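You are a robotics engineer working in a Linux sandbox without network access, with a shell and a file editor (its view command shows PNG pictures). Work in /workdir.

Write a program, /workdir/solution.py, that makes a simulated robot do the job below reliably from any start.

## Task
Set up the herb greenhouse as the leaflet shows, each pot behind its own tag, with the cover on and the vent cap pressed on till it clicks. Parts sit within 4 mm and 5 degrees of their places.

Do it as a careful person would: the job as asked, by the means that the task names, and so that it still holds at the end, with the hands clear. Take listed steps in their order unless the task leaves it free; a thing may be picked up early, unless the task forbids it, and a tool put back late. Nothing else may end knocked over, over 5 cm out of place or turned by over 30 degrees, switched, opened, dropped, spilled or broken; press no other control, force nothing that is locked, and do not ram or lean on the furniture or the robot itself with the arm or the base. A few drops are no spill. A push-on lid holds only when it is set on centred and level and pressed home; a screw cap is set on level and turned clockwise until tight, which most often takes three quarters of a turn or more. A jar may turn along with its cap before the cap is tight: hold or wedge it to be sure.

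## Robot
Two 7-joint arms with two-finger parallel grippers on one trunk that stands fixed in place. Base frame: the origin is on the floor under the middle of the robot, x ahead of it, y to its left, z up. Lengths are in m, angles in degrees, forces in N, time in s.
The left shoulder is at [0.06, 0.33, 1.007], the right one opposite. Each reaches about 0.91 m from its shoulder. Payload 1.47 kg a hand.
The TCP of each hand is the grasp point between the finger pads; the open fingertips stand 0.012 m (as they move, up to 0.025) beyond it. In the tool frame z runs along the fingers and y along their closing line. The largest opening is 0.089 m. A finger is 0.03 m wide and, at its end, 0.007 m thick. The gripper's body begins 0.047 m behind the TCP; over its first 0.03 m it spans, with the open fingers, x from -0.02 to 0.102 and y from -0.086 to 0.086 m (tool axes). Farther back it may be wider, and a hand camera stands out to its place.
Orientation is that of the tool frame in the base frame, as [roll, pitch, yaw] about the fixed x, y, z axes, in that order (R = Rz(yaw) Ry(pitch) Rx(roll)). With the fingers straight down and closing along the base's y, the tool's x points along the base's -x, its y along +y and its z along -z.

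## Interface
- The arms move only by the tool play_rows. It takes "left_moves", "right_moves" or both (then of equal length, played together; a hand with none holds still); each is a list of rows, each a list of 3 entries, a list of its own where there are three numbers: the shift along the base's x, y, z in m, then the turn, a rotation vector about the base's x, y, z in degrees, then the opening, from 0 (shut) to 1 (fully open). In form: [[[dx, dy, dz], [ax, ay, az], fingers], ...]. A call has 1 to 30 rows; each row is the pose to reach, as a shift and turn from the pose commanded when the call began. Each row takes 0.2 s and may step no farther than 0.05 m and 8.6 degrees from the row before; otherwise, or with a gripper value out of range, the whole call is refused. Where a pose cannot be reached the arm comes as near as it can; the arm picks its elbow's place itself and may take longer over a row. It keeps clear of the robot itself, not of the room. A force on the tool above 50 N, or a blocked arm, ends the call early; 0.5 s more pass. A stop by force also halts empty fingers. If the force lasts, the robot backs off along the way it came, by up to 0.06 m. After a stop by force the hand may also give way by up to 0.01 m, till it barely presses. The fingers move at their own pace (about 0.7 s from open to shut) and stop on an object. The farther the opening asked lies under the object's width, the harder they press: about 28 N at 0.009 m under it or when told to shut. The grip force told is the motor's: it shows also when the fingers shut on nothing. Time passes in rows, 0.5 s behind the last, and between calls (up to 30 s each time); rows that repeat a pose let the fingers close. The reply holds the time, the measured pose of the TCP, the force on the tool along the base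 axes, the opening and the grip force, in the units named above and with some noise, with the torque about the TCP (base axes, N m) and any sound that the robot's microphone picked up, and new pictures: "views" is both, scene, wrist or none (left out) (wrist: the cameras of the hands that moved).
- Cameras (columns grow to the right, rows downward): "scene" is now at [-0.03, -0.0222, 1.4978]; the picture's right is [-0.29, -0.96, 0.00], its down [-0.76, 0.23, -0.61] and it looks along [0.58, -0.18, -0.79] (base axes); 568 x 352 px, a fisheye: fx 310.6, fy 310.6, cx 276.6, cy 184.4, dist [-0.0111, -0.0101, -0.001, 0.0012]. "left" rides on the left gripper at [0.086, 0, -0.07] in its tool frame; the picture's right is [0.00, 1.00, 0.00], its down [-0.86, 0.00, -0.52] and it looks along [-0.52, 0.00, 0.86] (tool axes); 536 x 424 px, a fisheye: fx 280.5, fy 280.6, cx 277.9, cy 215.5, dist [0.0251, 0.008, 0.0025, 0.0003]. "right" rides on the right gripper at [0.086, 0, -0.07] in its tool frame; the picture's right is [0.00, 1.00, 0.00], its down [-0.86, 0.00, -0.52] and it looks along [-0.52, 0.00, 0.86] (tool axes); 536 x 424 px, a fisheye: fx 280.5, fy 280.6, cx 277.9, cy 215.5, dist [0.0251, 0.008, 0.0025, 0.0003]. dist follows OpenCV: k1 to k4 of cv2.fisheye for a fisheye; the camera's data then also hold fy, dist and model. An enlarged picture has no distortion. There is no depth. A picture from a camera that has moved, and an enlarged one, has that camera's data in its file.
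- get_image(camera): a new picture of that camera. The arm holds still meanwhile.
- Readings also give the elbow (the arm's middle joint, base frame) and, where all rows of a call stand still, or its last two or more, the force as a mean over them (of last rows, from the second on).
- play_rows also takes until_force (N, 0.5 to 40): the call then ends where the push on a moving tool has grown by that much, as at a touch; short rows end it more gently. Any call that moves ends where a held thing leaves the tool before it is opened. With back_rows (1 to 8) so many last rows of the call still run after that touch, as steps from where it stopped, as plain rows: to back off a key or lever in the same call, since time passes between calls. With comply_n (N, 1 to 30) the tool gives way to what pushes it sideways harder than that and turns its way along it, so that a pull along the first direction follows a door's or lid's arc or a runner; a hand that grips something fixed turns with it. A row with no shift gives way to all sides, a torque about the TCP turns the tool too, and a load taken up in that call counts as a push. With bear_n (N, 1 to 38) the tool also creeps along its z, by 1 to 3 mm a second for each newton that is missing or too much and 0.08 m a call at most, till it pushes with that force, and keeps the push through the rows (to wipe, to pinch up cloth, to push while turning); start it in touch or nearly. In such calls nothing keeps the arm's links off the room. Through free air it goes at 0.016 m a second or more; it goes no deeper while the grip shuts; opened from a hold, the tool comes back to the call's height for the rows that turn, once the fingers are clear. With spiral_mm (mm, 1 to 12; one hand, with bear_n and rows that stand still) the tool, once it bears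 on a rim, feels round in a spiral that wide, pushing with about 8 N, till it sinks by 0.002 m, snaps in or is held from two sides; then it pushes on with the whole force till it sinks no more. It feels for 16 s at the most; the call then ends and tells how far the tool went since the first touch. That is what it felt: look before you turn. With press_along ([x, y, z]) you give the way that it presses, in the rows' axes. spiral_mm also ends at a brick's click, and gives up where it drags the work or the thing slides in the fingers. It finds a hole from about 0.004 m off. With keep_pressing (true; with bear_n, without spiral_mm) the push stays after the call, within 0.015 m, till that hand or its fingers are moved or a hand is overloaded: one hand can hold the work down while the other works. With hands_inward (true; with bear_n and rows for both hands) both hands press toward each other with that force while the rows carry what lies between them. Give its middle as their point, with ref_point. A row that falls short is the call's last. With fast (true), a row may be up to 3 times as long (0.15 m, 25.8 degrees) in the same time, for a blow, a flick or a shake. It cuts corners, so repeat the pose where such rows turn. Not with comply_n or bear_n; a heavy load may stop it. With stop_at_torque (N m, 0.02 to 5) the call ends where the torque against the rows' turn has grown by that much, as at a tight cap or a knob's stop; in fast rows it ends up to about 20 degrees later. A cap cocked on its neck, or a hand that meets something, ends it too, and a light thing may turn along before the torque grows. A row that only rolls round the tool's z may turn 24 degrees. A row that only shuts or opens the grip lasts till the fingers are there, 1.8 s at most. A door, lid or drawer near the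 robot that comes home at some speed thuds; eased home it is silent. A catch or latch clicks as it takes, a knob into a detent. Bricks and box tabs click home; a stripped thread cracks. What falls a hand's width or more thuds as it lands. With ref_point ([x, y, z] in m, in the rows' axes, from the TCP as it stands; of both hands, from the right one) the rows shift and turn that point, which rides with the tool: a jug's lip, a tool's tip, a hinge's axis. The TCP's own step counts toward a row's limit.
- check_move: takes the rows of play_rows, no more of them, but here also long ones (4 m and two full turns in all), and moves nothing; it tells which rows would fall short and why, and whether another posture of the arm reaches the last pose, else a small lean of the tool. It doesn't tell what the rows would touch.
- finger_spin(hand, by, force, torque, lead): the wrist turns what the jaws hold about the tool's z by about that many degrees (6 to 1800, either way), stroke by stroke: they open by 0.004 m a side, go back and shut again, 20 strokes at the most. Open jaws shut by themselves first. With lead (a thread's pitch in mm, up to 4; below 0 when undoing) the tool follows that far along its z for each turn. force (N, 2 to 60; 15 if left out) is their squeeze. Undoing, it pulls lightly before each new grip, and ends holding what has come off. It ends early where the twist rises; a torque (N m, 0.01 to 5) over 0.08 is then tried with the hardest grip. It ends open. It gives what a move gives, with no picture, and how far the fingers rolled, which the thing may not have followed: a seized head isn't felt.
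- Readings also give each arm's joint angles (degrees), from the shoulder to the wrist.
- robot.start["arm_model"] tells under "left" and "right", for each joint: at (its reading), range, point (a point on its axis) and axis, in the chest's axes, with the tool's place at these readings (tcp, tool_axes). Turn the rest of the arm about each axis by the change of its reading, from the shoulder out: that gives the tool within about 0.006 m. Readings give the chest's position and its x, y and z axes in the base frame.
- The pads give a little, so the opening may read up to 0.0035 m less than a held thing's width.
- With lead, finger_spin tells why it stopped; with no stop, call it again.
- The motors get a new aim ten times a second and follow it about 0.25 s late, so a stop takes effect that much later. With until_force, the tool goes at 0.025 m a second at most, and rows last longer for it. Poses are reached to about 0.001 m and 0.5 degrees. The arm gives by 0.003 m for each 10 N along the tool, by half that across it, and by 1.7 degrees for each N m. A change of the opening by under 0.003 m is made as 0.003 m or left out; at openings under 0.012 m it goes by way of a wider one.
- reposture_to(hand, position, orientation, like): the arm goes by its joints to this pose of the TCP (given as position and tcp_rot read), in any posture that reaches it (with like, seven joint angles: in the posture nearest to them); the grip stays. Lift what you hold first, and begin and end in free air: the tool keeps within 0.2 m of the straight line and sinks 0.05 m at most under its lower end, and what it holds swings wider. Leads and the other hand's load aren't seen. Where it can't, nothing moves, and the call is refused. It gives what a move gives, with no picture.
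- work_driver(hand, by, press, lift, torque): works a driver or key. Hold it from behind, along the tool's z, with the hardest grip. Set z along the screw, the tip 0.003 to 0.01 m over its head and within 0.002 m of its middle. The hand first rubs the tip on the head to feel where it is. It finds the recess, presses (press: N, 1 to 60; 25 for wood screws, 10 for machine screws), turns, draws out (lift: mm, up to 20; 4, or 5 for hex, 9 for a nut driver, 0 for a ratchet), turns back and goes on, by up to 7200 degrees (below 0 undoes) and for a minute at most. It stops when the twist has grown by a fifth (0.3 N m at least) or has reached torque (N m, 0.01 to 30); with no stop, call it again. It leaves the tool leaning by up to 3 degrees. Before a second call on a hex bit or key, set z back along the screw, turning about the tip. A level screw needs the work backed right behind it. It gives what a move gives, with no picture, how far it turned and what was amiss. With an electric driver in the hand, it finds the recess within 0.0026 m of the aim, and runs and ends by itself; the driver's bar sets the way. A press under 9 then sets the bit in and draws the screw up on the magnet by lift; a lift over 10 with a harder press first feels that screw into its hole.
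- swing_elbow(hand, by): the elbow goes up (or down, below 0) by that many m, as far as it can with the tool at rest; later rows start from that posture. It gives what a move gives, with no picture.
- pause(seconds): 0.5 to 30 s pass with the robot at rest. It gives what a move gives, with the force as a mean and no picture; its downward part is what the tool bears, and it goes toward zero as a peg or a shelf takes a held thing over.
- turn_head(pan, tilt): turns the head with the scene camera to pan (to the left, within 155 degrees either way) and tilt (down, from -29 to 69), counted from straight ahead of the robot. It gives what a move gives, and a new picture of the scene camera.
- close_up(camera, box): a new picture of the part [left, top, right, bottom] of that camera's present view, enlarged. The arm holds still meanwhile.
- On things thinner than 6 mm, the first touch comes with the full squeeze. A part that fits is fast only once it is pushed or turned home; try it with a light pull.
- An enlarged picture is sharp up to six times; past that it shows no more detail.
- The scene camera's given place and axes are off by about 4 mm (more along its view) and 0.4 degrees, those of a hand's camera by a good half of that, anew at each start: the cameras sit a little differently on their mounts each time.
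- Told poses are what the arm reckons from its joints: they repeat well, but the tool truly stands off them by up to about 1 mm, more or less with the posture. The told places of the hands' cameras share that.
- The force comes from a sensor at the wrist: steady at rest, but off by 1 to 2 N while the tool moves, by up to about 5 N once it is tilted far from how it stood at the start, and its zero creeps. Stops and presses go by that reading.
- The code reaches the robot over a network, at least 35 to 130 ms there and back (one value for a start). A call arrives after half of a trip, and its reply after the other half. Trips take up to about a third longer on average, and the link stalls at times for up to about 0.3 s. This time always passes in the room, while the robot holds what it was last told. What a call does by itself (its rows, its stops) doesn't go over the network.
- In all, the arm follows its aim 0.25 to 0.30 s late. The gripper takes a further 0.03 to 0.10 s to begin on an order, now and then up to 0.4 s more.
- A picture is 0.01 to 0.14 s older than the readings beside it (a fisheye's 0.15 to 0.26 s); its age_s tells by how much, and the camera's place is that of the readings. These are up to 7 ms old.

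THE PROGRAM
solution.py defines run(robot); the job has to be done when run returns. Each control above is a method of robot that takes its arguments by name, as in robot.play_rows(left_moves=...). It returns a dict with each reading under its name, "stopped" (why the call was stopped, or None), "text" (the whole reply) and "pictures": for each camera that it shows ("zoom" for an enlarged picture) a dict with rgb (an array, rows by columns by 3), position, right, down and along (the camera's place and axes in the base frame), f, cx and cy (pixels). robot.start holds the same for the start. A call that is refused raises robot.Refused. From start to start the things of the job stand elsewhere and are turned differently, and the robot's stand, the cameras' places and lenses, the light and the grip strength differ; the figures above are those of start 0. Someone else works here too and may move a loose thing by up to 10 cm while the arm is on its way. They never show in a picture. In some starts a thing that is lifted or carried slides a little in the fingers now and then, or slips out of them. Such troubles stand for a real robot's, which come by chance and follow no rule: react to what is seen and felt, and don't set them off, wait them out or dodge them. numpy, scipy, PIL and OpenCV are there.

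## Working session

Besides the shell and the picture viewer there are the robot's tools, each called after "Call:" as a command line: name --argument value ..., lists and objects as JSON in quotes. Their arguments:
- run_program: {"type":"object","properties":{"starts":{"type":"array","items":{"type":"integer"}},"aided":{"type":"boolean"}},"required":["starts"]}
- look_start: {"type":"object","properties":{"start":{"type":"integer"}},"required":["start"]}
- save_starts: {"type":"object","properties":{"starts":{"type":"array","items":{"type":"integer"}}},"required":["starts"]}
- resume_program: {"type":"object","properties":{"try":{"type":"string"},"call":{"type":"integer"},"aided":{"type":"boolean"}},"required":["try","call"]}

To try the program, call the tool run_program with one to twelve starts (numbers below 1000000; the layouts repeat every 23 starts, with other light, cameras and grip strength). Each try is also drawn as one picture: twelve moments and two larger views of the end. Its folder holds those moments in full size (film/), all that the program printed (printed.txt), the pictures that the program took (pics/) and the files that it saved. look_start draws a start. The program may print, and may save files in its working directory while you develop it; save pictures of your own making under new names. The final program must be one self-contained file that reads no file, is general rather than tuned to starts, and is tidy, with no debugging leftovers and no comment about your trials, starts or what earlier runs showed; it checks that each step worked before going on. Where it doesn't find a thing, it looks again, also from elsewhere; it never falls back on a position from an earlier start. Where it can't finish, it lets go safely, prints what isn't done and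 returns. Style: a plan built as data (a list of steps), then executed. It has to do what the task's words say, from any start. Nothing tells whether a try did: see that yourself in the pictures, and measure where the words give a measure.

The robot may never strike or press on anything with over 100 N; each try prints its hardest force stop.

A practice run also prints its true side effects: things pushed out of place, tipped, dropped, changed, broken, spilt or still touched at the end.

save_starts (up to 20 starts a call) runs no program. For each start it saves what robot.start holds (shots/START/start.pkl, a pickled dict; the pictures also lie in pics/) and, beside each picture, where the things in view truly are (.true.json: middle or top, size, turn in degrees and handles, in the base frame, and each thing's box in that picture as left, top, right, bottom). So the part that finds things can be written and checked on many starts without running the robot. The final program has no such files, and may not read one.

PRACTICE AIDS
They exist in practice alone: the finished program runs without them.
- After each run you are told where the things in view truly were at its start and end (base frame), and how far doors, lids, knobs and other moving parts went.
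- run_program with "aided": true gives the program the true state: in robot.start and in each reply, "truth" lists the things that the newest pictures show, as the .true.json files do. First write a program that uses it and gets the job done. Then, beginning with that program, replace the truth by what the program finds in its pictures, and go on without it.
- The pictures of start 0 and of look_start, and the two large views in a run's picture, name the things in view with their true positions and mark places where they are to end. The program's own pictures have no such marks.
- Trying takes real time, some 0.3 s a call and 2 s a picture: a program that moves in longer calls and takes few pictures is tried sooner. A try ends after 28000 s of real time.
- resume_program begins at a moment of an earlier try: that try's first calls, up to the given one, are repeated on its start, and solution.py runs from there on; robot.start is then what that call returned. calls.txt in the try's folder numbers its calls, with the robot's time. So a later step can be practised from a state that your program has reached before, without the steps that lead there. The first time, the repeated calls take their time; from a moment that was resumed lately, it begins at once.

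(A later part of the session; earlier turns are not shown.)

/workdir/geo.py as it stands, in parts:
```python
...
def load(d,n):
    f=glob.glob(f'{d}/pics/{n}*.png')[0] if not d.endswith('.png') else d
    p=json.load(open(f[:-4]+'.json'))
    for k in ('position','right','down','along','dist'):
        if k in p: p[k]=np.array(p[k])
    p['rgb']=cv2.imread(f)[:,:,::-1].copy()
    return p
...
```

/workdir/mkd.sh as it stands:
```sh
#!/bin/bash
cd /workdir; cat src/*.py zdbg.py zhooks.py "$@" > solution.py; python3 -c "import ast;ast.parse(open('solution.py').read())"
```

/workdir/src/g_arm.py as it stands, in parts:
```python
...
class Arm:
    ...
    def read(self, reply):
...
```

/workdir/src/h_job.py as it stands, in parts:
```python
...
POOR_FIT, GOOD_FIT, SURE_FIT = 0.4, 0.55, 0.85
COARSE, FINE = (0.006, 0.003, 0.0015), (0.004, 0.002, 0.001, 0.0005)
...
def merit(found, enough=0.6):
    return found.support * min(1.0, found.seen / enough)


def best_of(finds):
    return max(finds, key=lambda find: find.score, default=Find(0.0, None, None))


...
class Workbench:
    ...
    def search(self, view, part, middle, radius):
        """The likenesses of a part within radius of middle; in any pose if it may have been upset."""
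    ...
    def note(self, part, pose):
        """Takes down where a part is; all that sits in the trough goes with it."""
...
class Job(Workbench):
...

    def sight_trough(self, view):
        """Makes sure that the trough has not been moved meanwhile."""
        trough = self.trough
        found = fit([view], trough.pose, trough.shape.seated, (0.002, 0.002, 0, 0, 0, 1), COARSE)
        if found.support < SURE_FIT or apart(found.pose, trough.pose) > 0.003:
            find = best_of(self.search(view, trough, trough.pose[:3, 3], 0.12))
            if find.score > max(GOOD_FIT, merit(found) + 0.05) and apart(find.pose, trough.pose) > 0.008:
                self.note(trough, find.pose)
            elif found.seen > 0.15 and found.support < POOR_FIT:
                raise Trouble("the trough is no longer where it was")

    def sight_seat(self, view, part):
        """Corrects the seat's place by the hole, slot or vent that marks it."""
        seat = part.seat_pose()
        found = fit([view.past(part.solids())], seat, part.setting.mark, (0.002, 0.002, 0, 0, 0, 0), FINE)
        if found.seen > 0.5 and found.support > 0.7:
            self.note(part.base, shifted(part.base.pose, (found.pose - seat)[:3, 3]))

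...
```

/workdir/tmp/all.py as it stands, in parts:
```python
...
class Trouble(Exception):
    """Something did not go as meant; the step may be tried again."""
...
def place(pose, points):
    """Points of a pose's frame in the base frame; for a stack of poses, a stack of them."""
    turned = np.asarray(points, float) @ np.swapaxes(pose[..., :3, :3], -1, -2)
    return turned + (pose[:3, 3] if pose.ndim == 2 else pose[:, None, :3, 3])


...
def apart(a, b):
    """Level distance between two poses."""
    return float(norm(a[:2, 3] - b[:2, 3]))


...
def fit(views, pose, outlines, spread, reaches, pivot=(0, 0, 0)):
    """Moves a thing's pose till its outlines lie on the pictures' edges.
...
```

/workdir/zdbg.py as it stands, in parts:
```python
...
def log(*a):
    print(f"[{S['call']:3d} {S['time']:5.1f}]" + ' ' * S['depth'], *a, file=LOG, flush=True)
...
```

```bash
cd /workdir && cat src/g_arm.py; cat zdbg.py zhooks.py | head -150
```

```text
# ---------------------------------------------------------------- the arms

FULL_OPENING, FINGER_HALF_WIDTH = 0.0888, 0.015
UPPER_ARM, FOREARM, WRIST_OFFSET, HAND_LENGTH = 0.2977, 0.351, 0.076, 0.2468
ELBOW_UP, TRIMS = (0, 20, 0, 90, 0, 50, 0), 4
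CAMERA_MOUNT = pose_of((0.0857, 0.0, -0.0703), turn((0, -31.15, 0)) @ turn((0, 0, 90)))
FINGER_SKIN = np.vstack([skin([box((-0.015, 0.015), (0, 0.007), (-0.006, 0)),
                               box((-0.015, 0.015), (0, 0.011), (-0.04, -0.006))], 0.005),
                         skin([box((-0.018, 0.018), (0, 0.03), (-0.075, -0.034))], 0.012)])
PALM_SKIN = np.vstack([skin([box((-0.02, 0.102), (-0.086, 0.086), (-0.077, -0.047))], 0.018),
                       skin([box((-0.05, 0.11), (-0.07, 0.07), (-0.25, -0.077))], 0.035),
                       circle(WRIST_OFFSET + 0.05, -HAND_LENGTH, count=24)])
# The straight edges of an open finger as the hand's camera sees them, in the tool frame.
FINGER_EDGES = np.array([
    [[12.0, -69.8, -45.4], [12.0, -62.1, -37.7]], [[15.0, -53.0, -29.0], [15.0, -52.9, -11.9]],
    [[15.0, -51.9, -2.4], [15.0, -51.9, 10.3]], [[15.0, -51.0, 10.25], [15.0, -47.2, 10.25]],
    [[9.4, -44.3, 10.2], [-10.5, -44.3, 10.15]], [[-14.2, -44.3, 7.5], [-14.2, -44.3, -22.6]]]) / 1000


def lean(azimuth, tilt, roll=0.0):
    """Tool axes with the fingers down, leaning by tilt toward azimuth, and the camera on that side."""
    return Rotation.from_euler("ZXY", (azimuth, roll, -tilt), degrees=True).as_matrix() * (1, -1, -1)


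def lean_of(tool):
    azimuth, roll, pitch = Rotation.from_matrix(tool[:3, :3] * (1, -1, -1)).as_euler("ZXY", degrees=True)
    return np.array([azimuth, -pitch, roll])


def finger_length(width):
    """How far the fingertips stand beyond the TCP at an opening."""
    return float(np.sqrt(0.055 ** 2 - (width / 2 - 0.009) ** 2) - 0.030)


def pinch(point, width, depth, azimuth, tilt, roll=0.0, off=0.0):
    """The tool pose that has the fingertips' low corner depth under point.

    At point's height, it lies off the middle of the pads by that share of their breadth.
    """
    level, axes = lean(azimuth, 0, roll), lean(azimuth, tilt, roll)
    way, slope = (1 if tilt >= 0 else -1), np.tan(np.radians(abs(tilt) + 0.01))
    behind = depth * slope
    ahead = min(depth / slope, 2 * FINGER_HALF_WIDTH * np.hypot(1, slope) - behind)
    corner = point + level @ (way * (behind - ahead) / 2 + off * (behind + ahead), 0, depth)
    return pose_of(corner - axes @ (-way * FINGER_HALF_WIDTH, 0, finger_length(width)), axes)


def hand_points(*widths):
    """Points all over the hand, with the fingers at each of the widths, in the tool frame."""
    finger = np.vstack([FINGER_SKIN + (0, width / 2, finger_length(width)) for width in widths])
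    return np.vstack([finger, finger * (1, -1, 1), PALM_SKIN])


def close_up(robot, camera, wide, points):
    """A picture of the part of a wide view that holds the points, enlarged where that is possible."""
    pixels = wide.project(points)
    size = np.array(wide.rgb.shape[1::-1])
    half = int(max(np.ptp(pixels, axis=0).max() / 2, 46))
    if half > 0.4 * size[1]:
        return robot.get_image(camera=camera)["pictures"][camera]
    middle = np.clip((pixels.min(0) + pixels.max(0)) / 2, half, size - half).astype(int)
    return robot.close_up(camera=camera, box=np.append(middle - half, middle + half).tolist())["pictures"]["zoom"]


class Arm:
    """One arm: its readings, the pose last asked of it (aim), and its load with that one's pose in the tool (held)."""

    def __init__(self, robot, side):
        self.robot, self.side = robot, side
        self.shoulder = np.add(robot.start["chest position"], robot.start["arm_model"][side]["point"][1])
        self.home = pose_of((0.45, 1.6 * self.shoulder[1], 1.05), lean(0, 10))
        self.lens = View(robot.start["pictures"][side])
        self.mount, self.mount_support = CAMERA_MOUNT, 0.0
        self.load = self.hold = self.held = None
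        self.stuck, self.sounds = False, ""
        self.read(robot.start)
        self.aim, self.opening = self.pose, self.width

    def read(self, reply):
        axes = Rotation.from_euler("xyz", reply[self.side + "_tcp_rot"], degrees=True).as_matrix()
        self.pose = pose_of(reply[self.side + "_position"], axes)
        self.width, self.joints = reply[self.side + "_width"], reply[self.side + "_joint angles"]
        self.force = np.array(reply.get(self.side + "_mean force", reply[self.side + "_wrist_force"]))
        self.sounds += reply.get("heard") or ""
        if self.load:
            self.load.pose = self.pose @ self.held
        return reply

    def strain(self, tool):
        """How awkward a pose, or each of a stack, is with the elbow up: 0 if easy, over 1 if hardly reached."""
        along = tool[..., :3, 2]
        flange, elbow = tool[..., :3, 3] - HAND_LENGTH * along, self.shoulder
        for _ in range(3):
            side = unit(elbow - flange - dot(elbow - flange, along) * along)
            wrist = flange + WRIST_OFFSET * side
            reach, line = norm(wrist - self.shoulder, axis=-1, keepdims=True), unit(wrist - self.shoulder)
            run = np.clip((reach ** 2 + UPPER_ARM ** 2 - FOREARM ** 2) / (2 * reach), -UPPER_ARM, UPPER_ARM)
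            elbow = self.shoulder + run * line + np.sqrt(UPPER_ARM ** 2 - run ** 2) * unit(UP - line[..., 2:] * line)
        cosines = [dot(unit(wrist - elbow), along), -dot(side, tool[..., :3, 0])]
        bend, twist = np.degrees(np.arccos(np.clip(cosines, -1, 1)))
        excess = [(reach - 0.6) / 0.04, (reach - 0.63) / 0.008, (0.35 - reach) / 0.05, (38 - bend) / 20,
                  (twist - 80) / 110, (twist - 140) / 15, (TABLE + 0.12 - wrist[..., 2:]) / 0.04]
        return (np.maximum(excess, 0) ** 2).sum(0)[..., 0]

    def effort(self, tool):
        """The strain of coming down to a pose."""
        return np.maximum(self.strain(tool), self.strain(pose_of(0.07 * UP) @ tool))

    def contorted(self):
        """Whether the arm has been stopped, or its wrist is nearly straight or has flipped over."""
        return self.stuck or self.joints[5] < 12 or abs(self.joints[4]) > 70

    def posture(self, tool):
        """A pose's position and lean, with the azimuth counted the way that the wrist can turn."""
        azimuth, tilt, roll = lean_of(tool)
        return np.array([*tool[:3, 3], nearest(azimuth, heading(tool[:3, 3] - self.shoulder), 360), tilt, roll])

    def send(self, steps, **options):
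        fingers = float(np.clip(self.opening / FULL_OPENING, 0, 1))
        rows = [[step[:3].tolist(), step[3:].tolist(), fingers] for step in steps]
        return self.read(self.robot.play_rows(**{self.side + "_moves": rows}, **options))

    def play(self, poses, **options):
        """Plays one call's poses and tells whether it ended at a touch that was asked for."""
        stopped = self.send([between(self.aim, pose) for pose in poses], **options)["stopped"] or ""
        miss = between(poses[-1], self.pose)
        arrived = not stopped and norm(miss[:3]) < 0.0015 and norm(miss[3:]) < 1
        self.aim = nudged(poses[-1], 0.3 * miss) if arrived else self.pose
        if self.load and ("left the tool" in stopped or self.width < self.opening + 0.0012):
            part, self.load = self.load, None
            raise Trouble(f"the {part.name} slipped out of the fingers")
        if "as much as was asked" in stopped:
            return True
        if stopped or norm(miss[:3]) > 0.008 or norm(miss[3:]) > 4:
            self.stuck = True
            raise Trouble(f"the {self.side} arm fell short of its aim ({stopped or 'out of reach'})")
        return False

    def move(self, *path, step=0.045, settle=2, **options):
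        """Goes along straight lines through the path's poses, easing in and out; True after a touch."""
        path = (self.aim,) + path
        legs = [between(a, b) for a, b in zip(path, path[1:])]
        marks = np.cumsum([0] + [max(norm(leg[:3]) / step, norm(leg[3:]) / 7.5, 1e-6) for leg in legs])
        rows = np.arange(1, int(marks[-1]) + 4)
        pace = np.cumsum(np.minimum(3, np.minimum(rows, rows[::-1])))
        poses = []
        for at in np.interp(pace / pace[-1] * marks[-1], marks, range(len(marks))):
            leg = min(int(at), len(legs) - 1)
            poses.append(nudged(path[leg], (at - leg) * legs[leg]))
        poses += [path[-1]] * settle
        return any(self.play(call, **options) for call in np.array_split(poses, (len(poses) + 29) // 30))

    def trim(self, goal, leeway):
        """Makes up for small misses till all of the load is within leeway (x, y) of where goal has it."""
        points = place(self.held, self.load.skin)
        for _ in range(TRIMS):
            if (np.abs(place(goal, points) - place(self.pose, points))[:, :2] > leeway).any():
                self.play([nudged(self.aim, 0.5 * between(self.pose, goal))] * 2)

    def rise(self, height):
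        self.move(shifted(self.aim, height * UP), step=0.02, settle=1)

    def grip(self, opening):
        self.opening = opening
        self.play([self.aim] * 2)

    def go_home(self):
        angles = Rotation.from_matrix(self.home[:3, :3]).as_euler("xyz", degrees=True)
        self.read(self.robot.reposture_to(hand=self.side, position=self.home[:3, 3].tolist(),
                                          orientation=angles.tolist(), like=list(ELBOW_UP)))
        self.aim, self.stuck = self.pose, False

    def look(self, points=None):
        """The hand camera's view, enlarged round the points if there are any."""
        self.lens.pose = self.pose @ self.mount
        if points is None:
            picture = self.robot.get_image(camera=self.side)["pictures"][self.side]
        else:
            picture = close_up(self.robot, self.side, self.lens, points)
        half, tip = self.width / 2, finger_length(self.width) - 0.0015
        bodies = [box((-0.03, 0.035), (-0.05, 0.05), (-0.08, -0.047))]
        for s in (1, -1):
            bodies.append(box((-FINGER_HALF_WIDTH, FINGER_HALF_WIDTH), (s * half, s * (half + 0.009)), (-0.05, tip)))
            bodies.append(box((-0.018, 0.018), (s * (half + 0.006), s * (half + 0.03)), (-0.06, tip - 0.034)))
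        return View(picture, self.pose @ self.mount, [place(self.pose, body) for body in bodies])

    def calibrate(self, view):
        """Finds how the camera sits on the hand from where a wide view has the open fingers."""
        bare = copy(view)
        bare.blockers = []
        edges = [Outline("dark", e, True) for edge in FINGER_EDGES for e in (edge, edge[::-1] * (1, -1, 1))]
        found = fit([bare], self.pose, edges, [0.004] * 3 + [0.2] * 3, (0.005, 0.002, 0.001, 0.0005))
        if found.support > self.mount_support:
            self.mount, self.mount_support = inv(found.pose) @ view.pose, found.support
            view.pose = self.pose @ self.mount


# ======== development wrapper
import pickle, time as _time, traceback
np.set_printoptions(precision=1, suppress=True, linewidth=200)
LOG = open('log.txt', 'w')
STORE = {'views': {}, 'marks': []}
S = dict(call=0, tcall=0, time=0.0, truth={}, job=None, depth=0)
TN = {'trough': 'herb trough', 'deck': 'pot deck', 'cover': 'clear cover', 'cap': 'vent cap'}
def log(*a):
    print(f"[{S['call']:3d} {S['time']:5.1f}]" + ' ' * S['depth'], *a, file=LOG, flush=True)
def ps(p): return 'None' if p is None else f'{p[:3,3]*1000} y{yaw_of(p):.1f} t{tilt_of(p):.1f}'
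def vs(part, pose, key):
    t = STORE['views'][key][2].get(TN.get(part.name, part.name))
    if t is None or pose is None: return ''
    mid = place(pose, part.centre)
    return f"| err {(mid - t['centre'])*1000} yaw {nearest(yaw_of(pose) - t['yaw'] - 90, 0, 180) if part.shape.spins is not ROUND else 0:.1f} true tilt {t['tilt']}"
class Spy:
    def __init__(s, robot): s.r = robot; s.start = robot.start; s.Refused = robot.Refused
    def __getattr__(s, name):
        def call(**k):
            S['call'] += 1
            try: r = getattr(s.r, name)(**k)
            except s.Refused as e:
                log('REFUSED', name, e); raise
            S['time'] = r.get('time', S['time'])
            for t in r.get('truth', []) or []: S['truth'][t['name']] = (t, S['call']); S['tcall'] = S['call']
            if name in ('play_rows', 'reposture_to'):
                side = k.get('hand') or ('left' if 'left_moves' in k else 'right')
                log('.', side[0], name[:4], len(k.get(side + '_moves', [])), np.array(r[side + '_position']) * 1000, 'w', r[side + '_width'], 'g', r[side + '_grasp_force'], 'F', np.array(r[side + '_wrist_force']),
                    np.array(r[side + '_joint angles']).round().astype(int), (r['stopped'] or '')[:70], 'HEARD ' + str(r['heard']) if r.get('heard') else '')
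            elif r.get('heard'): log('HEARD', r['heard'])
            return r
        return call
_vinit = View.__init__
def bare(v): return {a: b for a, b in v.__dict__.items() if a not in ('rgb', 'fields')}
def vinit(self, picture, *a, **k):
    _vinit(self, picture, *a, **k)
    self.key = S['call']
    if S['call']: STORE['views'][self.key] = (cv2.imencode('.png', self.rgb.astype(np.uint8))[1], bare(self), {n: t for n, (t, w) in S['truth'].items() if w == S['tcall']})
View.__init__ = vinit
FITS = []
class Stub:
    def __init__(s, v): s.key, s.blockers, s.pose, s.from_afar = v.key, v.blockers, v.pose, v.from_afar
_fit = fit
def fit(views, pose, outlines, *a, **k):
    f = _fit(views, pose, outlines, *a, **k); FITS.append(([Stub(v) for v in views], pose, outlines, f)); return f
def mark(label, view, pose, outlines):
    STORE['views'][view.key][1]['pose'] = view.pose
    if pose is not None: STORE['marks'].append((label, view.key, pose, [tuple(o) for o in outlines], view.blockers))
def wrap(cls, name, after=None, before=None):
    f = getattr(cls, name)
    def g(self, *a, **k):
        n0 = len(FITS); out = None
        if before: log(before(self, *a, **k))
        S['depth'] += 1
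        try:
            out = f(self, *a, **k); return out
        except Trouble as e:
            log('TROUBLE in', name, e); raise
        finally:
            S['depth'] -= 1
            if after:
                try: after(self, out, FITS[n0:], *a, **k)
                except Exception: log('dbg', traceback.format_exc()[-300:])
    setattr(cls, name, g)
def a_search(self, out, fits, view, part, *a, **k):
    if not out: return log('search', part.name, 'nothing')
    o = out[0]
    log('search', part.name, f'{o.score:.2f}', 'rest', part.shape.rests.index(o.rest) if False else [r is o.rest for r in part.shape.rests].index(True), ps(o.pose), vs(part, o.pose, view.key))
    if o.score > 0.4 or not view.from_afar: mark('search ' + part.name, view, o.pose, o.rest.outlines)
def fitlog(label, part, fits, n=2):
    for views, p0, outl, f in sorted(fits, key=lambda x: -x[3].support)[:n]:
        log(label, part.name, f'sup {f.support:.2f} seen {f.seen:.2f} moved', between(p0, f.pose) * ([1000] * 3 + [1] * 3), '' if label == 'seat' else vs(part, f.pose, views[-1].key))
        mark(f'{label} {part.name}', views[-1], f.pose, outl)
wrap(Workbench, 'search', a_search)
_run = run
def run(robot):
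    t0 = _time.process_time()
    try: _run(Spy(robot))
    except Exception: print(traceback.format_exc()[-900:])
    finally:
        import resource; log('end; cpu', _time.process_time() - t0, 'MB', resource.getrusage(0).ru_maxrss // 1024)
        pickle.dump(STORE, open('store.pkl', 'wb'))
        print('calls', S['call'], 'time', S['time'])
def mv_(m): return f'{m.purpose} {m.cost:.2f} {m.arm.side[0]} {m.lean} -> {ps(m.target)}' if m.arm else 'none'
wrap(Arm, 'calibrate', lambda s, o, fits, v: log('calibrate', f'{fits[0][3].support:.2f}', between(CAMERA_MOUNT, s.mount) * ([1000] * 3 + [1] * 3)))
wrap(Job, 'put', None, lambda s, p: f'=== PUT {p.name}')
def a_closer(s, o, f, part, guess, wide):
    find, views = o
    log('closer', part.name, f'{find.score:.2f}', 'rest', [r is find.rest for r in part.shape.rests].index(True), ps(find.pose), vs(part, find.pose, views[-1].key))
    for v in views: mark('closer ' + part.name, v, find.pose, find.rest.outlines)
wrap(Workbench, 'look_closer', a_closer)
wrap(Workbench, 'right_way_up', lambda s, o, f, v, p, q: p.shape.vents and log('way up', ps(o), vs(p, o, v[-1].key)))
wrap(Job, 'look_over', None, lambda s, *p: '=== LOOK OVER')
wrap(Job, 'approach', lambda s, o, f, p, m: f and (fitlog('take', p, f[:2], 1) or log(f'   check sup {f[2][3].support:.2f} seen {f[2][3].seen:.2f}')), lambda s, p, m: f'TAKE {p.name} {mv_(m)}')
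wrap(Job, 'sight_load', lambda s, o, f, arm, v: fitlog(f'load({len(f)})', arm.load, f, 1))
wrap(Job, 'sight_trough', lambda s, o, f, v: fitlog('trough', s.trough, f[:1], 1))
wrap(Job, 'sight_seat', lambda s, o, f, v, p: p.setting.mark and fitlog('seat', p.base, [(a, b, c, d) for a, b, c, d in f], 1))
wrap(Job, 'let_go', None, lambda s, arm, o: f'let go {arm.load.name} over seat {(arm.load.pose - arm.load.seat_pose())[:3,3]*1000}')
wrap(Job, 'check_seated', lambda s, o, f, p: fitlog('seated', p, f, 2))
wrap(Job, 'press', None, lambda s, p: '=== PRESS')
wrap(Job, 'recover', None, lambda s: '=== RECOVER')
wrap(Job, 'set_down', None, lambda s, arm, t: f'SET DOWN {ps(t)}')
PLAN[:] = [s._replace(action=getattr(Job, s.action.__name__), check=getattr(Job, s.check.__name__)) for s in PLAN]
wrap(Job, 'touch', lambda s, o, f, p: log('touch', None if o is None else round(o * 1000, 1)))
def a_trim(s, o, f, goal, lw):
    pts = place(s.held, s.load.skin); log('trim left', (np.abs(place(goal, pts) - place(s.pose, pts)).max(0) * 1000).round(2).tolist(), 'calls', S['call'] - S['c0'])
def b_trim(s, goal, lw):
    pts = place(s.held, s.load.skin); S['c0'] = S['call']; return f"trim {s.load.name} {(np.abs(place(goal, pts) - place(s.pose, pts)).max(0) * 1000).round(2).tolist()}"
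wrap(Arm, 'trim', a_trim, b_trim)
wrap(Job, 'drag', None, lambda s, p, m: f'DRAG {p.name} {mv_(m)} shift {(m.target - p.pose)[:3, 3] * 1000}')
```

```bash
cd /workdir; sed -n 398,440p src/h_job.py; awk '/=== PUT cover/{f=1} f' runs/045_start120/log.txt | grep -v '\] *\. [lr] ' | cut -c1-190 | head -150
```

```text
    def __init__(self, robot):
        super().__init__(robot)
        self.failures = []

    def clicked(self):
        """Whether a snap has been heard since a part was last taken."""
        return any(sound in arm.sounds for arm in self.arms for sound in ("snap", "click"))

    def approach(self, part, move):
        """Brings the open hand over a part, looks at it once more and tells the tool's pose for the grip."""
        arm, hold, rest = move.arm, move.hold, part.rest
        chooser = Chooser(self, part)
        self.use(arm)
        self.failures.append(chooser.tool(part.pose, hold, move.lean))
        arm.opening = hold.opening
        self.travel(arm, shifted(self.failures[-1], 0.05 * UP), descend=False)
        view = self.masked(arm.look(around(part.pose, rest.close, 0.012)), part)
        spread = part.spread(0.002, 0 if rest.steady else 2, 2)
        pose = part.flipped(part.pose) if part.shape.vents and tilt_of(part.pose) > 90 else part.pose
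        found = max((fit(part.views + [view], pose, rest.close, spread, reaches, hold.point)
                     for reaches in (FINE[1:], COARSE + FINE[2:])), key=merit)
        check = fit([view], found.pose, rest.close, part.spread(0.0003, 0, 0), (0.001,))
        if merit(check, 0.3) < POOR_FIT:
            raise Trouble(f"the {part.name} is no longer where it was")
        part.pose = found.pose @ inv(pose) @ part.pose
        return chooser.tool(part.pose, hold, move.lean)

    def drag(self, part, move):
        """Draws a part along under the shut fingers."""
        arm, shift = move.arm, (move.target - part.pose)[:3, 3]
        self.use(arm)
        part.drags.append((part.middle(), shift))
        if self.touch(pinch(part.top(shift), 0, 0.0005, *move.lean)) > 0.006:
            raise Trouble(f"the fingers met something over the {part.name}")
        arm.rise(-0.001)
        arm.move(shifted(arm.aim, shift), step=0.004, until_force=3.5)
        arm.rise(0.05)
        part.pose = move.target

    def take(self, part, move):
        """Grips a part and lifts it a little. For a flat one, the fingertips feel for what it lies on."""
        arm, hold = move.arm, move.hold
[204 354.1] === PUT cover
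[208 365.5]  search trough 0.99 rest 0 [705.8 111.  740. ] y6.0 t0.0 | err [-0.2 -1.   0. ] yaw 0.0 true tilt 0
[210 369.3]  search cover 0.84 rest 0 [ 687.8 -284.4  750. ] y87.0 t0.0 | err [-2.2 -0.4  0.5] yaw -0.0 true tilt 0
[210 369.3]  TAKE cover seat 0.20 r [-63.  30.   0.   0.] -> [705.8 111.  793.7] y-174.0 t0.0
[212 373.4]   TROUBLE in approach the cover is no longer where it was
[212 373.4]  take cover sup 0.50 seen 1.00 moved [ 0.7  0.2 -1.7  0.   0.  -0. ] | err [-29.5 -11.1  -1.2] yaw -1.0 true tilt 0
[212 373.4]     check sup 0.00 seen 1.00
[212 373.4]  TROUBLE in put the cover is no longer where it was
[212 373.4] === RECOVER
[213 375.1] === LOOK OVER
[215 378.7]  search cover 0.94 rest 1 [ 717.8 -274.6  748.9] y87.4 t0.7 | err [-0.3 -1.1 -0.6] yaw -0.6 true tilt 0
[219 385.7]   search cover 0.98 rest 1 [ 717.8 -271.5  750. ] y87.4 t1.4 | err [-0.4  0.4  0.5] yaw -0.6 true tilt 0
[219 385.7]   search cover 0.96 rest 1 [ 716.7 -276.2  746.6] y87.4 t1.9 | err [-1.1 -1.6 -2.9] yaw -0.6 true tilt 0
[219 385.7]  closer cover 0.85 rest 1 [ 717.7 -271.7  749.4] y87.3 t1.3 | err [-0.4  0.2 -0.1] yaw -0.7 true tilt 0
[222 393.4]  seated sage pot sup 1.00 seen 1.00 moved [ 0.7 -0.8 -0.3 -0.1 -0.1  0.1] | err [-0.8 -1.5 -0.6] yaw 0.0 true tilt 0
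[222 393.4]  seated sage pot sup 0.20 seen 0.25 moved [ 0.2 -1.5 -0.3 -0.5  1.3  0.2] | err [-0.4 -1.9 -0.6] yaw 0.0 true tilt 0
[223 393.4]  seated chives pot sup 0.91 seen 1.00 moved [ 0.1 -0.1 -0.6 -0.2  0.   0.1] | err [-0.5 -1.2 -0.9] yaw 0.0 true tilt 0
[224 393.4]  seated basil pot sup 0.79 seen 1.00 moved [ 0.9 -0.6 -1.  -0.1  0.1 -0. ] | err [-0.7 -0.2 -1.3] yaw 0.0 true tilt 0
[225 393.4]  seated sage tag sup 0.89 seen 0.89 moved [ 0.6 -0.2 -0.8  0.   0.   0.1] | err [-0.8 -1.2 -0.6] yaw 0.1 true tilt 0
[226 393.4]  seated chives tag sup 0.86 seen 0.79 moved [-1.9  1.4 -5.3  0.   0.  -0.4] | err [-3.4  0.9 -5.1] yaw -0.4 true tilt 0
[227 393.4]  seated basil tag sup 0.92 seen 0.86 moved [-1.4  2.  -4.1  0.   0.   0.1] | err [-3.   2.1 -3.9] yaw 0.1 true tilt 0
[227 393.4] === PUT cover
[229 396.1]  search trough 0.98 rest 0 [705.9 110.6 740. ] y6.0 t0.0 | err [-0.1 -1.4  0. ] yaw -0.0 true tilt 0
[231 399.9]  search cover 0.98 rest 3 [ 717.3 -275.1  750. ] y-92.7 t0.7 | err [-0.7 -1.5  0.5] yaw -0.7 true tilt 0
[235 407.1]   search cover 0.94 rest 3 [ 716.7 -275.6  744.3] y87.5 t2.3 | err [-1.1 -0.7 -5.3] yaw -0.5 true tilt 0
[235 407.1]   search cover 0.97 rest 1 [ 717.4 -271.6  749.8] y87.4 t1.3 | err [-0.7  0.2  0.3] yaw -0.6 true tilt 0
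[235 407.1]  closer cover 0.80 rest 0 [ 717.2 -273.5  749.3] y87.3 t0.0 | err [-0.8 -0.5 -0.2] yaw -0.7 true tilt 0
[235 407.1]  TAKE cover seat 0.61 r [87.3 35.   0.   0. ] -> [705.9 110.6 793.7] y6.0 t0.0
[237 415.2]  take cover sup 0.73 seen 1.00 moved [ 1.  -0.9  0.5  0.   0.   0.2] | err [ 0.2 -1.4  0.3] yaw -0.5 true tilt 0
[237 415.2]     check sup 1.00 seen 1.00
[243 430.1]  load(1) cover sup 0.97 seen 0.87 moved [ 0.3  0.2 -0.8  0.1 -0.1  0. ] | err [-0.  -0.1 -0.8] yaw 0.2 true tilt 0
[243 430.1]   search trough 0.76 rest 0 [718.1 113.6 740. ] y5.6 t0.0 | err [12.1  1.6  0. ] yaw -0.4 true tilt 0
[243 430.1]  trough trough sup 0.61 seen 0.69 moved [-0.1  2.   0.   0.   0.   0.3] | err [-0.2  0.6  0. ] yaw 0.3 true tilt 0
[246 433.9]  load(1) cover sup 0.98 seen 0.87 moved [-0.1 -0.   0.1 -0.   0.1  0.1] | err [-0.7 -0.4 -0.7] yaw -0.2 true tilt 0
[247 437.4]  trim cover [0.96, 0.7, 0.87]
[247 437.4]  trim left [0.96, 0.7, 0.87] calls 0
[251 442.4]  load(1) cover sup 0.96 seen 0.87 moved [-0.9 -0.2 -0.1 -0.1  0.6  0. ] | err [-0.2 -0.4 -0.8] yaw -0.2 true tilt 1
[252 445.9]  trim cover [0.77, 0.55, 0.96]
[252 445.9]  trim left [0.77, 0.55, 0.96] calls 0
[256 451.0]  load(1) cover sup 0.97 seen 0.87 moved [-1.2 -0.   0.1 -0.   0.8  0. ] | err [-0.1 -0.1 -1.4] yaw 0.5 true tilt 1
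[257 454.5]  trim cover [0.53, 0.32, 0.24]
[257 454.5]  trim left [0.53, 0.32, 0.24] calls 0
[261 459.5]  load(1) cover sup 0.94 seen 0.86 moved [-1.4 -0.2 -0.1 -0.1  0.9  0. ] | err [-0.3 -0.5 -1.1] yaw -0.1 true tilt 1
[262 463.0]  trim cover [0.52, 0.98, 1.15]
[262 463.0]  trim left [0.52, 0.98, 1.15] calls 0
[266 468.1]  load(1) cover sup 1.00 seen 0.86 moved [-3.1 -0.1  0.1 -0.   2.1 -0. ] | err [-0.4 -0.6 -1.3] yaw 0.5 true tilt 2
[267 471.6]  trim cover [1.21, 0.71, 0.75]
[268 472.6]  trim left [0.71, 0.58, 0.35] calls 1
[272 477.6]  load(1) cover sup 0.97 seen 0.86 moved [-1.2 -0.1  0.1 -0.1  0.8 -0. ] | err [-0.2  0.3 -0.6] yaw -0.1 true tilt 1
[273 481.1]  trim cover [0.95, 0.48, 0.39]
[273 481.1]  trim left [0.95, 0.48, 0.39] calls 0
[277 486.2]  load(1) cover sup 0.95 seen 0.86 moved [-1.7 -0.2  0.  -0.1  1.1  0. ] | err [-0.3  0.  -1.3] yaw -0.0 true tilt 1
[278 489.7]  trim cover [1.12, 0.64, 0.82]
[282 493.6]  trim left [0.29, 0.25, 1.03] calls 4
[286 498.6]  load(1) cover sup 0.97 seen 0.86 moved [-1.2 -0.2  0.1 -0.1  0.8  0. ] | err [-0.1 -0.2 -0.5] yaw 0.4 true tilt 1
[287 502.1]  trim cover [0.82, 1.4, 1.17]
[290 505.0]  trim left [0.65, 0.44, 0.94] calls 3
[294 510.1]  load(1) cover sup 0.96 seen 0.86 moved [-2.5 -0.4 -0.  -0.3  1.7  0. ] | err [ 0.1 -0.5 -1.4] yaw -0.4 true tilt 2
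[295 513.6]  trim cover [1.3, 1.37, 0.93]
[296 514.5]  trim left [0.59, 0.82, 0.69] calls 1
[300 519.7]  load(1) cover sup 0.97 seen 0.86 moved [-2.1 -0.1  0.1 -0.1  1.4  0. ] | err [-0.5  0.1 -0.8] yaw -0.5 true tilt 1
[301 523.1]  trim cover [1.59, 1.33, 1.42]
[302 524.1]  trim left [0.45, 0.75, 0.6] calls 1
[306 529.2]  load(1) cover sup 0.96 seen 0.86 moved [-1.8 -0.1 -0.1 -0.   1.2  0. ] | err [ 0.2 -0.1 -1.2] yaw -0.4 true tilt 1
[307 532.7]  trim cover [1.32, 0.79, 1.08]
[308 533.6]  trim left [0.53, 0.46, 1.17] calls 1
[312 538.8]  load(1) cover sup 0.95 seen 0.86 moved [-2.7 -0.4  0.1 -0.3  1.8 -0. ] | err [-0.8 -0.2 -1.1] yaw -0.2 true tilt 2
[313 542.2]  trim cover [0.79, 1.61, 1.14]
[314 543.2]  trim left [0.59, 0.52, 0.79] calls 1
[316 546.5]  TROUBLE in put the cover does not go down on its seat
[316 546.5] === RECOVER
[316 546.5]  SET DOWN [ 687.8 -284.4  750. ] y87.0 t0.0
[318 554.5]   TROUBLE in set_down the cover slipped out of the fingers
[319 556.1] === LOOK OVER
[321 560.1]  search cover 0.92 rest 2 [ 686.2 -257.2  755.2] y-97.2 t8.8 | err [-2.   1.4 -0.9] yaw -0.2 true tilt 7
[325 567.6]   search cover 0.97 rest 1 [ 687.6 -258.8  755.8] y82.6 t8.2 | err [-1.3  0.4 -0.1] yaw -0.4 true tilt 7
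[325 567.6]   search cover 0.96 rest 3 [ 686.1 -263.2  753.1] y82.8 t4.6 | err [-2.1 -1.1 -2.5] yaw -0.2 true tilt 7
[325 567.6]  closer cover 0.83 rest 1 [ 687.1 -258.7  755.8] y82.7 t8.1 | err [-1.5  0.4 -0.2] yaw -0.3 true tilt 7
[328 575.1]   TROUBLE in check_seated the sage pot does not sit in its place
[328 575.1]  seated sage pot sup 0.08 seen 1.00 moved [ 1.8 -0.5  3.  -0.1  0.2  0.5] | err [12.3  1.1  2.7] yaw 0.0 true tilt 0
[328 575.1]  seated sage pot sup 0.07 seen 0.42 moved [-1.8 -0.3 -0.3  0.1 -0.1 -0. ] | err [ 8.6  1.3 -0.6] yaw 0.0 true tilt 0
[328 575.1]  === PUT sage pot
[330 577.4]   search trough 0.97 rest 0 [706.1 110.9 740. ] y6.0 t0.0 | err [ 0.1 -1.1  0. ] yaw -0.0 true tilt 0
[332 579.6]   search sage pot 1.00 rest 0 [728.8  35.2 750. ] y0.0 t0.0 | err [-1.2 -0.8 -4. ] yaw 0.0 true tilt 0
[336 585.0]    search sage pot 0.75 rest 0 [729.1  35.  752.9] y0.0 t0.0 | err [-0.9 -1.  -1.1] yaw 0.0 true tilt 0
[336 585.0]    search sage pot 1.00 rest 0 [729.1  35.1 753. ] y0.0 t0.0 | err [-0.9 -0.9 -1. ] yaw 0.0 true tilt 0
[336 585.0]   closer sage pot 1.03 rest 0 [729.1  35.1 753.1] y0.0 t0.0 | err [-0.9 -0.9 -0.9] yaw 0.0 true tilt 0
[337 585.0]  seated sage pot sup 0.91 seen 1.00 moved [ 0.5 -0.6 -0.3 -0.4 -0.1 -0.2] | err [-0.8 -1.2 -0.6] yaw 0.0 true tilt 0
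[338 585.0]  seated chives pot sup 0.84 seen 1.00 moved [-0.4  0.6 -1.1 -0.2  0.2 -0.3] | err [-0.6 -0.6 -1.4] yaw 0.0 true tilt 0
[339 585.0]  seated basil pot sup 0.76 seen 1.00 moved [ 0.5  0.  -1.3 -0.1  0.2 -0.4] | err [-0.8  0.4 -1.6] yaw 0.0 true tilt 0
[340 585.0]  seated sage tag sup 0.89 seen 0.36 moved [-0.6  1.  -2.8  0.   0.   0.8] | err [-1.7 -0.1 -2.6] yaw 0.8 true tilt 0
[341 585.0]  seated chives tag sup 0.80 seen 0.87 moved [-1.6  2.3 -4.7  0.   0.  -0.2] | err [-2.9  1.8 -4.5] yaw -0.2 true tilt 0
[342 585.0]  seated basil tag sup 0.89 seen 0.71 moved [-0.1  1.  -2.2  0.   0.   0.3] | err [-1.5  1.  -2. ] yaw 0.3 true tilt 0
[342 585.0] === PUT cover
[344 589.4]  search trough 0.92 rest 0 [706.  110.6 740. ] y6.0 t0.0 | err [-0.  -1.4  0. ] yaw 0.0 true tilt 0
[346 593.0]  search cover 0.89 rest 3 [ 686.4 -256.4  755.6] y82.5 t9.1 | err [-2.   2.  -0.5] yaw -0.5 true tilt 7
[350 600.1]   search cover 0.97 rest 1 [ 687.6 -258.7  755.7] y82.6 t8.3 | err [-1.2  0.3 -0.3] yaw -0.4 true tilt 7
[350 600.1]   search cover 0.96 rest 3 [ 685.6 -263.   753.1] y82.9 t4.7 | err [-2.6 -1.  -2.6] yaw -0.1 true tilt 7
[350 600.1]  closer cover 0.82 rest 1 [ 687.3 -258.7  756.1] y82.7 t8.1 | err [-1.4  0.4  0.1] yaw -0.3 true tilt 7
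[350 600.1]  TAKE cover seat 0.96 r [-97.2  25.   -0.2   0. ] -> [706.  110.6 793.7] y-174.0 t0.0
[352 608.7]  take cover sup 0.82 seen 1.00 moved [ 0.7 -1.6  0.3 -1.5  0.  -0. ] | err [-0.6  0.1  0.6] yaw -0.3 true tilt 7
[352 608.7]     check sup 1.00 seen 1.00
[358 623.3]  load(1) cover sup 0.96 seen 0.87 moved [ 0.5  0.2 -0.9  0.1 -0.2 -0. ] | err [ 0.  -0.5 -1.1] yaw -0.3 true tilt 0
[358 623.3]   search trough 0.71 rest 0 [714.4 112.5 740. ] y5.0 t0.0 | err [8.4 0.5 0. ] yaw -1.0 true tilt 0
[358 623.3]  trough trough sup 0.49 seen 0.71 moved [-0.7  1.   0.   0.   0.  -0.2] | err [-0.8 -0.4  0. ] yaw -0.2 true tilt 0
[361 627.1]  load(4) cover sup 0.98 seen 0.87 moved [-0.3 -4.  -0.1 -0.   0.1  0. ] | err [-0.7  0.3 -0.8] yaw -0.2 true tilt 0
[362 630.6]  trim cover [0.65, 0.56, 0.5]
[362 630.6]  trim left [0.65, 0.56, 0.5] calls 0
[366 635.7]  load(1) cover sup 0.97 seen 0.87 moved [-2.1  0.1 -0.1  0.   1.3 -0.1] | err [-0.3 -0.3 -1. ] yaw 0.0 true tilt 1
[367 639.2]  trim cover [0.97, 0.59, 0.77]
[367 639.2]  trim left [0.97, 0.59, 0.77] calls 0
[371 644.3]  load(1) cover sup 0.97 seen 0.87 moved [-1.3 -0.1  0.1 -0.   0.9  0. ] | err [-0.7  0.3 -0.9] yaw -0.1 true tilt 1
[372 647.8]  trim cover [0.41, 0.28, 0.64]
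[372 647.8]  trim left [0.41, 0.28, 0.64] calls 0
[376 652.9]  load(1) cover sup 0.99 seen 0.87 moved [-0.8 -0.1 -0.  -0.   0.5  0. ] | err [-0.1 -0.4 -1. ] yaw 0.0 true tilt 1
[377 656.3]  trim cover [0.27, 0.4, 0.05]
[377 656.3]  trim left [0.27, 0.4, 0.05] calls 0
[381 661.5]  load(1) cover sup 0.98 seen 0.87 moved [ 0.  -0.1  0.1 -0.  -0.  -0. ] | err [-0.3  0.3 -1.2] yaw -0.0 true tilt 0
[382 665.0]  trim cover [0.68, 0.5, 0.2]
[382 665.0]  trim left [0.68, 0.5, 0.2] calls 0
[386 670.0]  load(1) cover sup 0.98 seen 0.87 moved [-0.5 -0.  -0.1  0.   0.3  0. ] | err [-0.9 -0.3 -0.9] yaw 0.1 true tilt 0
[387 673.5]  trim cover [0.66, 0.16, 0.43]
[387 673.5]  trim left [0.66, 0.16, 0.43] calls 0
[391 678.5]  load(1) cover sup 0.97 seen 0.87 moved [-0.7 -0.   0.1 -0.   0.4 -0. ] | err [-0.8 -0.6 -0.8] yaw -0.4 true tilt 1
[392 682.0]  trim cover [0.62, 0.82, 1.03]
[392 682.0]  trim left [0.62, 0.82, 1.03] calls 0
[396 687.0]  load(1) cover sup 0.96 seen 0.87 moved [ 0.2 -0.  -0.1 -0.  -0.1 -0. ] | err [-0.5  0.1 -1.3] yaw -0.4 true tilt 0
[397 690.5]  trim cover [0.86, 0.25, 1.46]
[397 690.5]  trim left [0.86, 0.25, 1.46] calls 0
[401 695.5]  load(1) cover sup 0.98 seen 0.87 moved [-1.  -0.1  0.  -0.1  0.7  0. ] | err [-0.1 -0.3 -0.8] yaw 0.1 true tilt 1
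[402 699.0]  trim cover [0.39, 0.81, 1.18]
[402 699.0]  trim left [0.39, 0.81, 1.18] calls 0
[406 704.1]  load(2) cover sup 0.99 seen 0.87 moved [-5.1 -0.   0.1 -0.   0.7  0. ] | err [-0.3 -0.1 -1.6] yaw 0.0 true tilt 1
[407 707.6]  trim cover [0.16, 0.45, 0.48]
[407 707.6]  trim left [0.16, 0.45, 0.48] calls 0
[411 713.1]  load(1) cover sup 0.97 seen 0.87 moved [ 0.3 -0.1 -0.1 -0.1 -0.2 -0.1] | err [ 0.   0.2 -1.5] yaw -0.1 true tilt 0
[412 716.5]  trim cover [0.16, 0.12, 0.64]
[412 716.5]  trim left [0.16, 0.12, 0.64] calls 0
[416 721.6]  load(1) cover sup 0.98 seen 0.87 moved [-1.5 -0.1  0.2 -0.1  1.  -0. ] | err [-0.5  0.  -1.3] yaw 0.0 true tilt 1
[417 725.0]  trim cover [0.52, 0.66, 0.53]
[417 725.0]  trim left [0.52, 0.66, 0.53] calls 0
[419 728.4]  TROUBLE in put the cover does not go down on its seat
[419 728.4] === RECOVER
[419 728.4]  SET DOWN [ 687.8 -284.4  750. ] y-93.0 t0.0
[422 740.7]   let go cover over seat [ -26.7 -396.5  -42. ]
[425 745.4] === LOOK OVER
[427 749.4]  search cover 0.96 rest 0 [ 686.7 -285.   750. ] y86.3 t0.0 | err [-1.3  0.   0.5] yaw 0.3 true tilt 0
[431 756.8]   search cover 0.69 rest 1 [ 691.3 -287.   737.8] y86.0 t4.9 | err [  1.    1.4 -11.9] yaw 0.0 true tilt 0
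[431 756.8]   search cover 0.98 rest 1 [ 687.3 -282.3  749.9] y86.3 t1.4 | err [-0.8  1.5  0.4] yaw 0.3 true tilt 0
[431 756.8]  closer cover 0.81 rest 1 [ 687.  -282.7  749.3] y86.0 t1.4 | err [-0.8  1.2 -0.2] yaw -0.0 true tilt 0
```

```bash
cd /workdir && python3 - <<'E'
import glob,re
rows=[]
for f in sorted(glob.glob('runs/0[3-4]*/log.txt')):
    L=open(f).read().splitlines()
    for i,l in enumerate(L):
        if 'trough trough sup' in l:
            prev=[x for x in L[max(0,i-3):i]]
            ld=[x for x in prev if 'load(' in x]
            part=re.search(r'load\(\d+\) (.*?) sup',ld[-1]).group(1) if ld else '?'
            s=[x for x in prev[-1:] if 'search trough' in x]
            m=re.search(r'sup (\S+) seen (\S+) moved (\[.*?\]).*?err (\[.*?\])',l)
            if not m: continue
            ss=re.search(r'search trough (\S+).*err (\[.*?\])',s[0]).groups() if s and 'err' in s[0] else None
            rows.append((f.split('/')[1],part,float(m.group(1)),float(m.group(2)),m.group(4),ss))
import numpy as np
print('cover')
for r in rows:
    if r[1]=='cover': print(r[0],r[2],r[3],r[4],r[5])
print('others with a displaced search or low support')
for r in rows:
    if r[1]!='cover':
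        e=np.fromstring(r[4][1:-1],sep=' ')
        d=np.linalg.norm(np.fromstring(r[5][1][1:-1],sep=' ')[:2]) if r[5] else 0
        if d>5 or np.linalg.norm(e[:2])>4 or r[2]<0.5: print(*r)
print(len(rows))
E
```

```text
cover
030_start23 0.65 0.78 [-0.1 -0.4 -0.8] ('0.68', '[-0.1 -0.4 -0.8]')
030_start24 0.66 0.76 [-0.8 -1.1 -1.1] ('0.66', '[-0.8 -1.1 -1.1]')
030_start25 0.64 0.78 [-0.4  0.1 -1.4] ('0.65', '[-0.4  0.1 -1.4]')
030_start26 0.58 0.78 [-0.7 -0.2  0.1] ('0.52', '[ 2.4 -1.   0.1]')
030_start27 0.65 0.78 [ 0.3 -0.9  0. ] ('0.53', '[ 3.8 -1.1  0. ]')
031_start11 0.68 0.73 [0.2 0.6 0. ] ('0.70', '[0.2 0.6 0. ]')
031_start28 0.63 0.76 [-0.   0.6  0. ] ('0.68', '[0.1 0.7 0. ]')
031_start29 0.54 0.78 [ 1.1 -0.7  0. ] ('0.63', '[ 4.  -0.7  0. ]')
031_start29 0.51 0.78 [ 1.1 -1.   0. ] ('0.53', '[ 4.5 -1.   0. ]')
031_start30 0.57 0.79 [-0.8 -0.4  0. ] ('0.66', '[-1.  -0.4  0. ]')
031_start31 0.63 0.78 [0.2 0.4 0. ] ('0.66', '[0.2 0.4 0. ]')
031_start33 0.67 0.78 [-0.2  0.5  0. ] ('0.69', '[-0.2  0.5  0. ]')
031_start34 0.69 0.71 [-0.   0.3  0. ] ('0.70', '[-0.   0.3  0. ]')
032_start29 0.49 0.78 [ 1.3 -1.5  0. ] ('0.56', '[ 4.7 -1.7  0. ]')
032_start29 0.52 0.78 [ 1.5 -1.9  0. ] ('0.56', '[ 4.6 -2.   0. ]')
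032_start30 0.65 0.79 [-0.5 -0.2  0. ] ('0.65', '[-0.5 -0.2  0. ]')
032_start30 0.89 0.89 [0.  0.3 0. ] None
033_start28 0.62 0.76 [-0.9  0.2  0. ] ('0.47', '[ 3.4 -0.4  0. ]')
033_start30 0.65 0.79 [-1.4  0.1  0. ] ('0.67', '[-1.5  0.1  0. ]')
035_start29 0.52 0.78 [ 1.1 -0.6  0. ] ('0.60', '[ 4.5 -0.6  0. ]')
035_start30 0.6 0.79 [-0.8 -0.5  0. ] ('0.65', '[-0.8 -0.5  0. ]')
035_start32 0.63 0.78 [-1.   0.9  0. ] ('0.55', '[2.  0.8 0. ]')
035_start34 0.68 0.71 [-0.1  0.5  0. ] ('0.41', '[30.4 89.9  0. ]')
035_start46 0.58 0.78 [ 1.1 -0.1  0. ] ('0.50', '[ 4.9 -1.   0. ]')
035_start47 0.62 0.76 [-0.9  0.3  0. ] ('0.64', '[1.8 0.3 0. ]')
036_start48 0.57 0.78 [0.4 0.2 0. ] ('0.62', '[0.3 0.2 0. ]')
036_start49 0.62 0.78 [-0.3 -1.5  0. ] ('0.48', '[ 3.2 -2.3  0. ]')
036_start50 0.55 0.8 [ 0.  -1.1  0. ] ('0.58', '[ 3.1 -1.4  0. ]')
036_start51 0.65 0.77 [0.1 0.3 0. ] ('0.66', '[0.  0.3 0. ]')
036_start52 0.51 0.78 [0.5 1.8 0. ] ('0.57', '[3.8 1.8 0. ]')
036_start53 0.63 0.78 [-0.  -0.8  0. ] ('0.54', '[ 4.3 -2.   0. ]')
036_start54 0.62 0.78 [ 0.1 -0.1  0. ] ('0.53', '[ 3.2 -0.1  0. ]')
036_start55 0.65 0.75 [-0.2  0.2  0. ] ('0.54', '[2.6 0.1 0. ]')
039_start56 0.64 0.79 [-0.2 -1.2  0. ] ('0.66', '[-0.2 -1.1  0. ]')
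039_start69 0.67 0.78 [-0.   0.1  0. ] ('0.52', '[ 3.1 -0.6  0. ]')
039_start71 0.63 0.78 [ 0.1 -1.1  0. ] ('0.67', '[ 0.1 -1.1  0. ]')
039_start72 0.66 0.76 [-1.3  0.6  0. ] ('0.69', '[-1.3  0.6  0. ]')
040_start70 0.59 0.77 [ 0.2 -0.1  0. ] ('0.62', '[ 1.7 -0.1  0. ]')
040_start71 0.62 0.76 [-0.4 -0.7  0. ] ('0.64', '[-0.5 -0.7  0. ]')
040_start73 0.66 0.76 [ 0.7 -0.3  0. ] ('0.68', '[ 0.7 -0.3  0. ]')
040_start74 0.69 0.74 [0.1 1.  0. ] ('0.70', '[0.1 1.1 0. ]')
040_start75 0.63 0.79 [1.3 0.5 0. ] ('0.67', '[1.5 0.4 0. ]')
042_start57 0.69 0.72 [-1.1  1.5  0. ] ('0.70', '[-1.1  1.5  0. ]')
042_start73 0.7 0.76 [ 0.8 -0.1  0. ] ('0.70', '[ 0.7 -0.1  0. ]')
042_start97 0.63 0.73 [ 0.6 -1.   0. ] ('0.67', '[ 0.6 -0.8  0. ]')
042_start98 0.56 0.79 [0.7 0.4 0. ] ('0.74', '[0.9 0.6 0. ]')
045_start100 0.61 0.78 [ 0.1 -1.1  0. ] ('0.68', '[ 0.  -1.1  0. ]')
045_start101 0.64 0.76 [ 0.3 -0.8  0. ] ('0.69', '[ 0.5 -0.8  0. ]')
045_start102 0.6 0.78 [-0.1  0.   0. ] ('0.64', '[-0.1  0.1  0. ]')
045_start103 0.68 0.72 [0.4 0.2 0. ] ('0.70', '[0.4 0.2 0. ]')
045_start115 0.56 0.78 [ 0.9 -0.1  0. ] ('0.53', '[ 4.6 -1.1  0. ]')
045_start116 0.64 0.76 [ 0.4 -1.   0. ] ('0.68', '[ 0.4 -1.   0. ]')
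045_start117 0.62 0.78 [-0.2 -0.3  0. ] ('0.66', '[-0.3 -0.3  0. ]')
045_start118 0.63 0.78 [-0.9  0.4  0. ] ('0.64', '[-1.   0.4  0. ]')
045_start119 0.67 0.78 [ 1.2 -1.8  0. ] ('0.73', '[ 1.2 -1.8  0. ]')
045_start120 0.61 0.69 [-0.2  0.6  0. ] ('0.76', '[12.1  1.6  0. ]')
045_start120 0.49 0.71 [-0.8 -0.4  0. ] ('0.71', '[8.4 0.5 0. ]')
045_start120 0.71 0.62 [-0.3 -0.8  0. ] ('0.73', '[-0.3 -0.7  0. ]')
045_start121 0.63 0.79 [ 0.7 -0.4  0. ] ('0.66', '[ 0.7 -0.4  0. ]')
045_start99 0.58 0.78 [-0.8 -0.3  0. ] ('0.70', '[ 2.1 -0.6  0. ]')
others with a displaced search or low support
039_start69 cap 0.77 0.78 [1.2 0.  0. ] ('0.55', '[6.7 0.1 0. ]')
042_start73 cap 0.45 0.88 [-0.3  2.3  0. ] ('0.56', '[-0.4  2.3  0. ]')
540
```

```bash
cd /workdir && cat ed.py && python3 - <<'E'
exec(open('ed.py').read())
s=open('src/h_job.py').read()
old=s[s.index('    def sight_trough(self, view):'):s.index('    def sight_seat(self, view, part):')]
new='''    def sight_trough(self, view):
        """Makes sure that the trough has not been moved meanwhile. Only a clear view may tell its new place."""
        trough = self.trough
        found = fit([view], trough.pose, trough.shape.seated, (0.002, 0.002, 0, 0, 0, 1), COARSE)
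        if found.support < SURE_FIT or apart(found.pose, trough.pose) > 0.003:
            find = best_of(self.search(view, trough, trough.pose[:3, 3], 0.12))
            moved = apart(find.pose, trough.pose) if find.score > max(GOOD_FIT, merit(found) + 0.05) else 0
            if moved > 0.008 and find.score > SURE_FIT:
                self.note(trough, find.pose)
            elif moved > 0.02 or (found.seen > 0.15 and found.support < 0.3):
                raise Trouble("the trough is no longer where it was")

'''
open('src/h_job.py','w').write(s.replace(old,new))
E
./mkd.sh; cat st.py
```

```text
def sub(f,a,b):
    s=open(f).read(); assert s.count(a)==1,(f,s.count(a),a); open(f,'w').write(s.replace(a,b))
def cut(f,a,b,new):
    s=open(f).read(); i=s.index(a); j=s.index(b,i) if b else len(s); open(f,'w').write(s[:i]+new+s[j:])
H='src/h_job.py'; P='src/f_parts.py'; A='src/g_arm.py'; V='src/d_view.py'; G='src/b_geom.py'; F='src/e_fit.py'; L='src/i_plan.py'
import sys,glob,re
for d in sorted(glob.glob(f'runs/{sys.argv[1]}_*'), key=lambda s:int(s.split('start')[1])):
    try: L=open(d+'/log.txt').read().splitlines()
    except Exception as e: print(d,'no log'); continue
    tr=[l for l in L if 'TROUBLE' in l]
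    touch=[l.split()[-1] for l in L if ' touch ' in l]
    trims={}
    for l in L:
        m=re.search(r'trim (deck|cover|cap|\w+ (?:pot|tag)) ',l)
        if m: trims[m[1]]=trims.get(m[1],0)+1
    print(d.split('_')[1], L[-1][:12], 'touch',touch, 'multi',{k:v for k,v in trims.items() if v>1}, 'heard',[l.split('HEARD')[1].strip() for l in L if 'HEARD' in l])
    seen=set()
    for l in tr:
        k=l[:11]
        if k not in seen: print('    ',re.sub(r'\s+',' ',l)[:130])
        seen.add(k)
```

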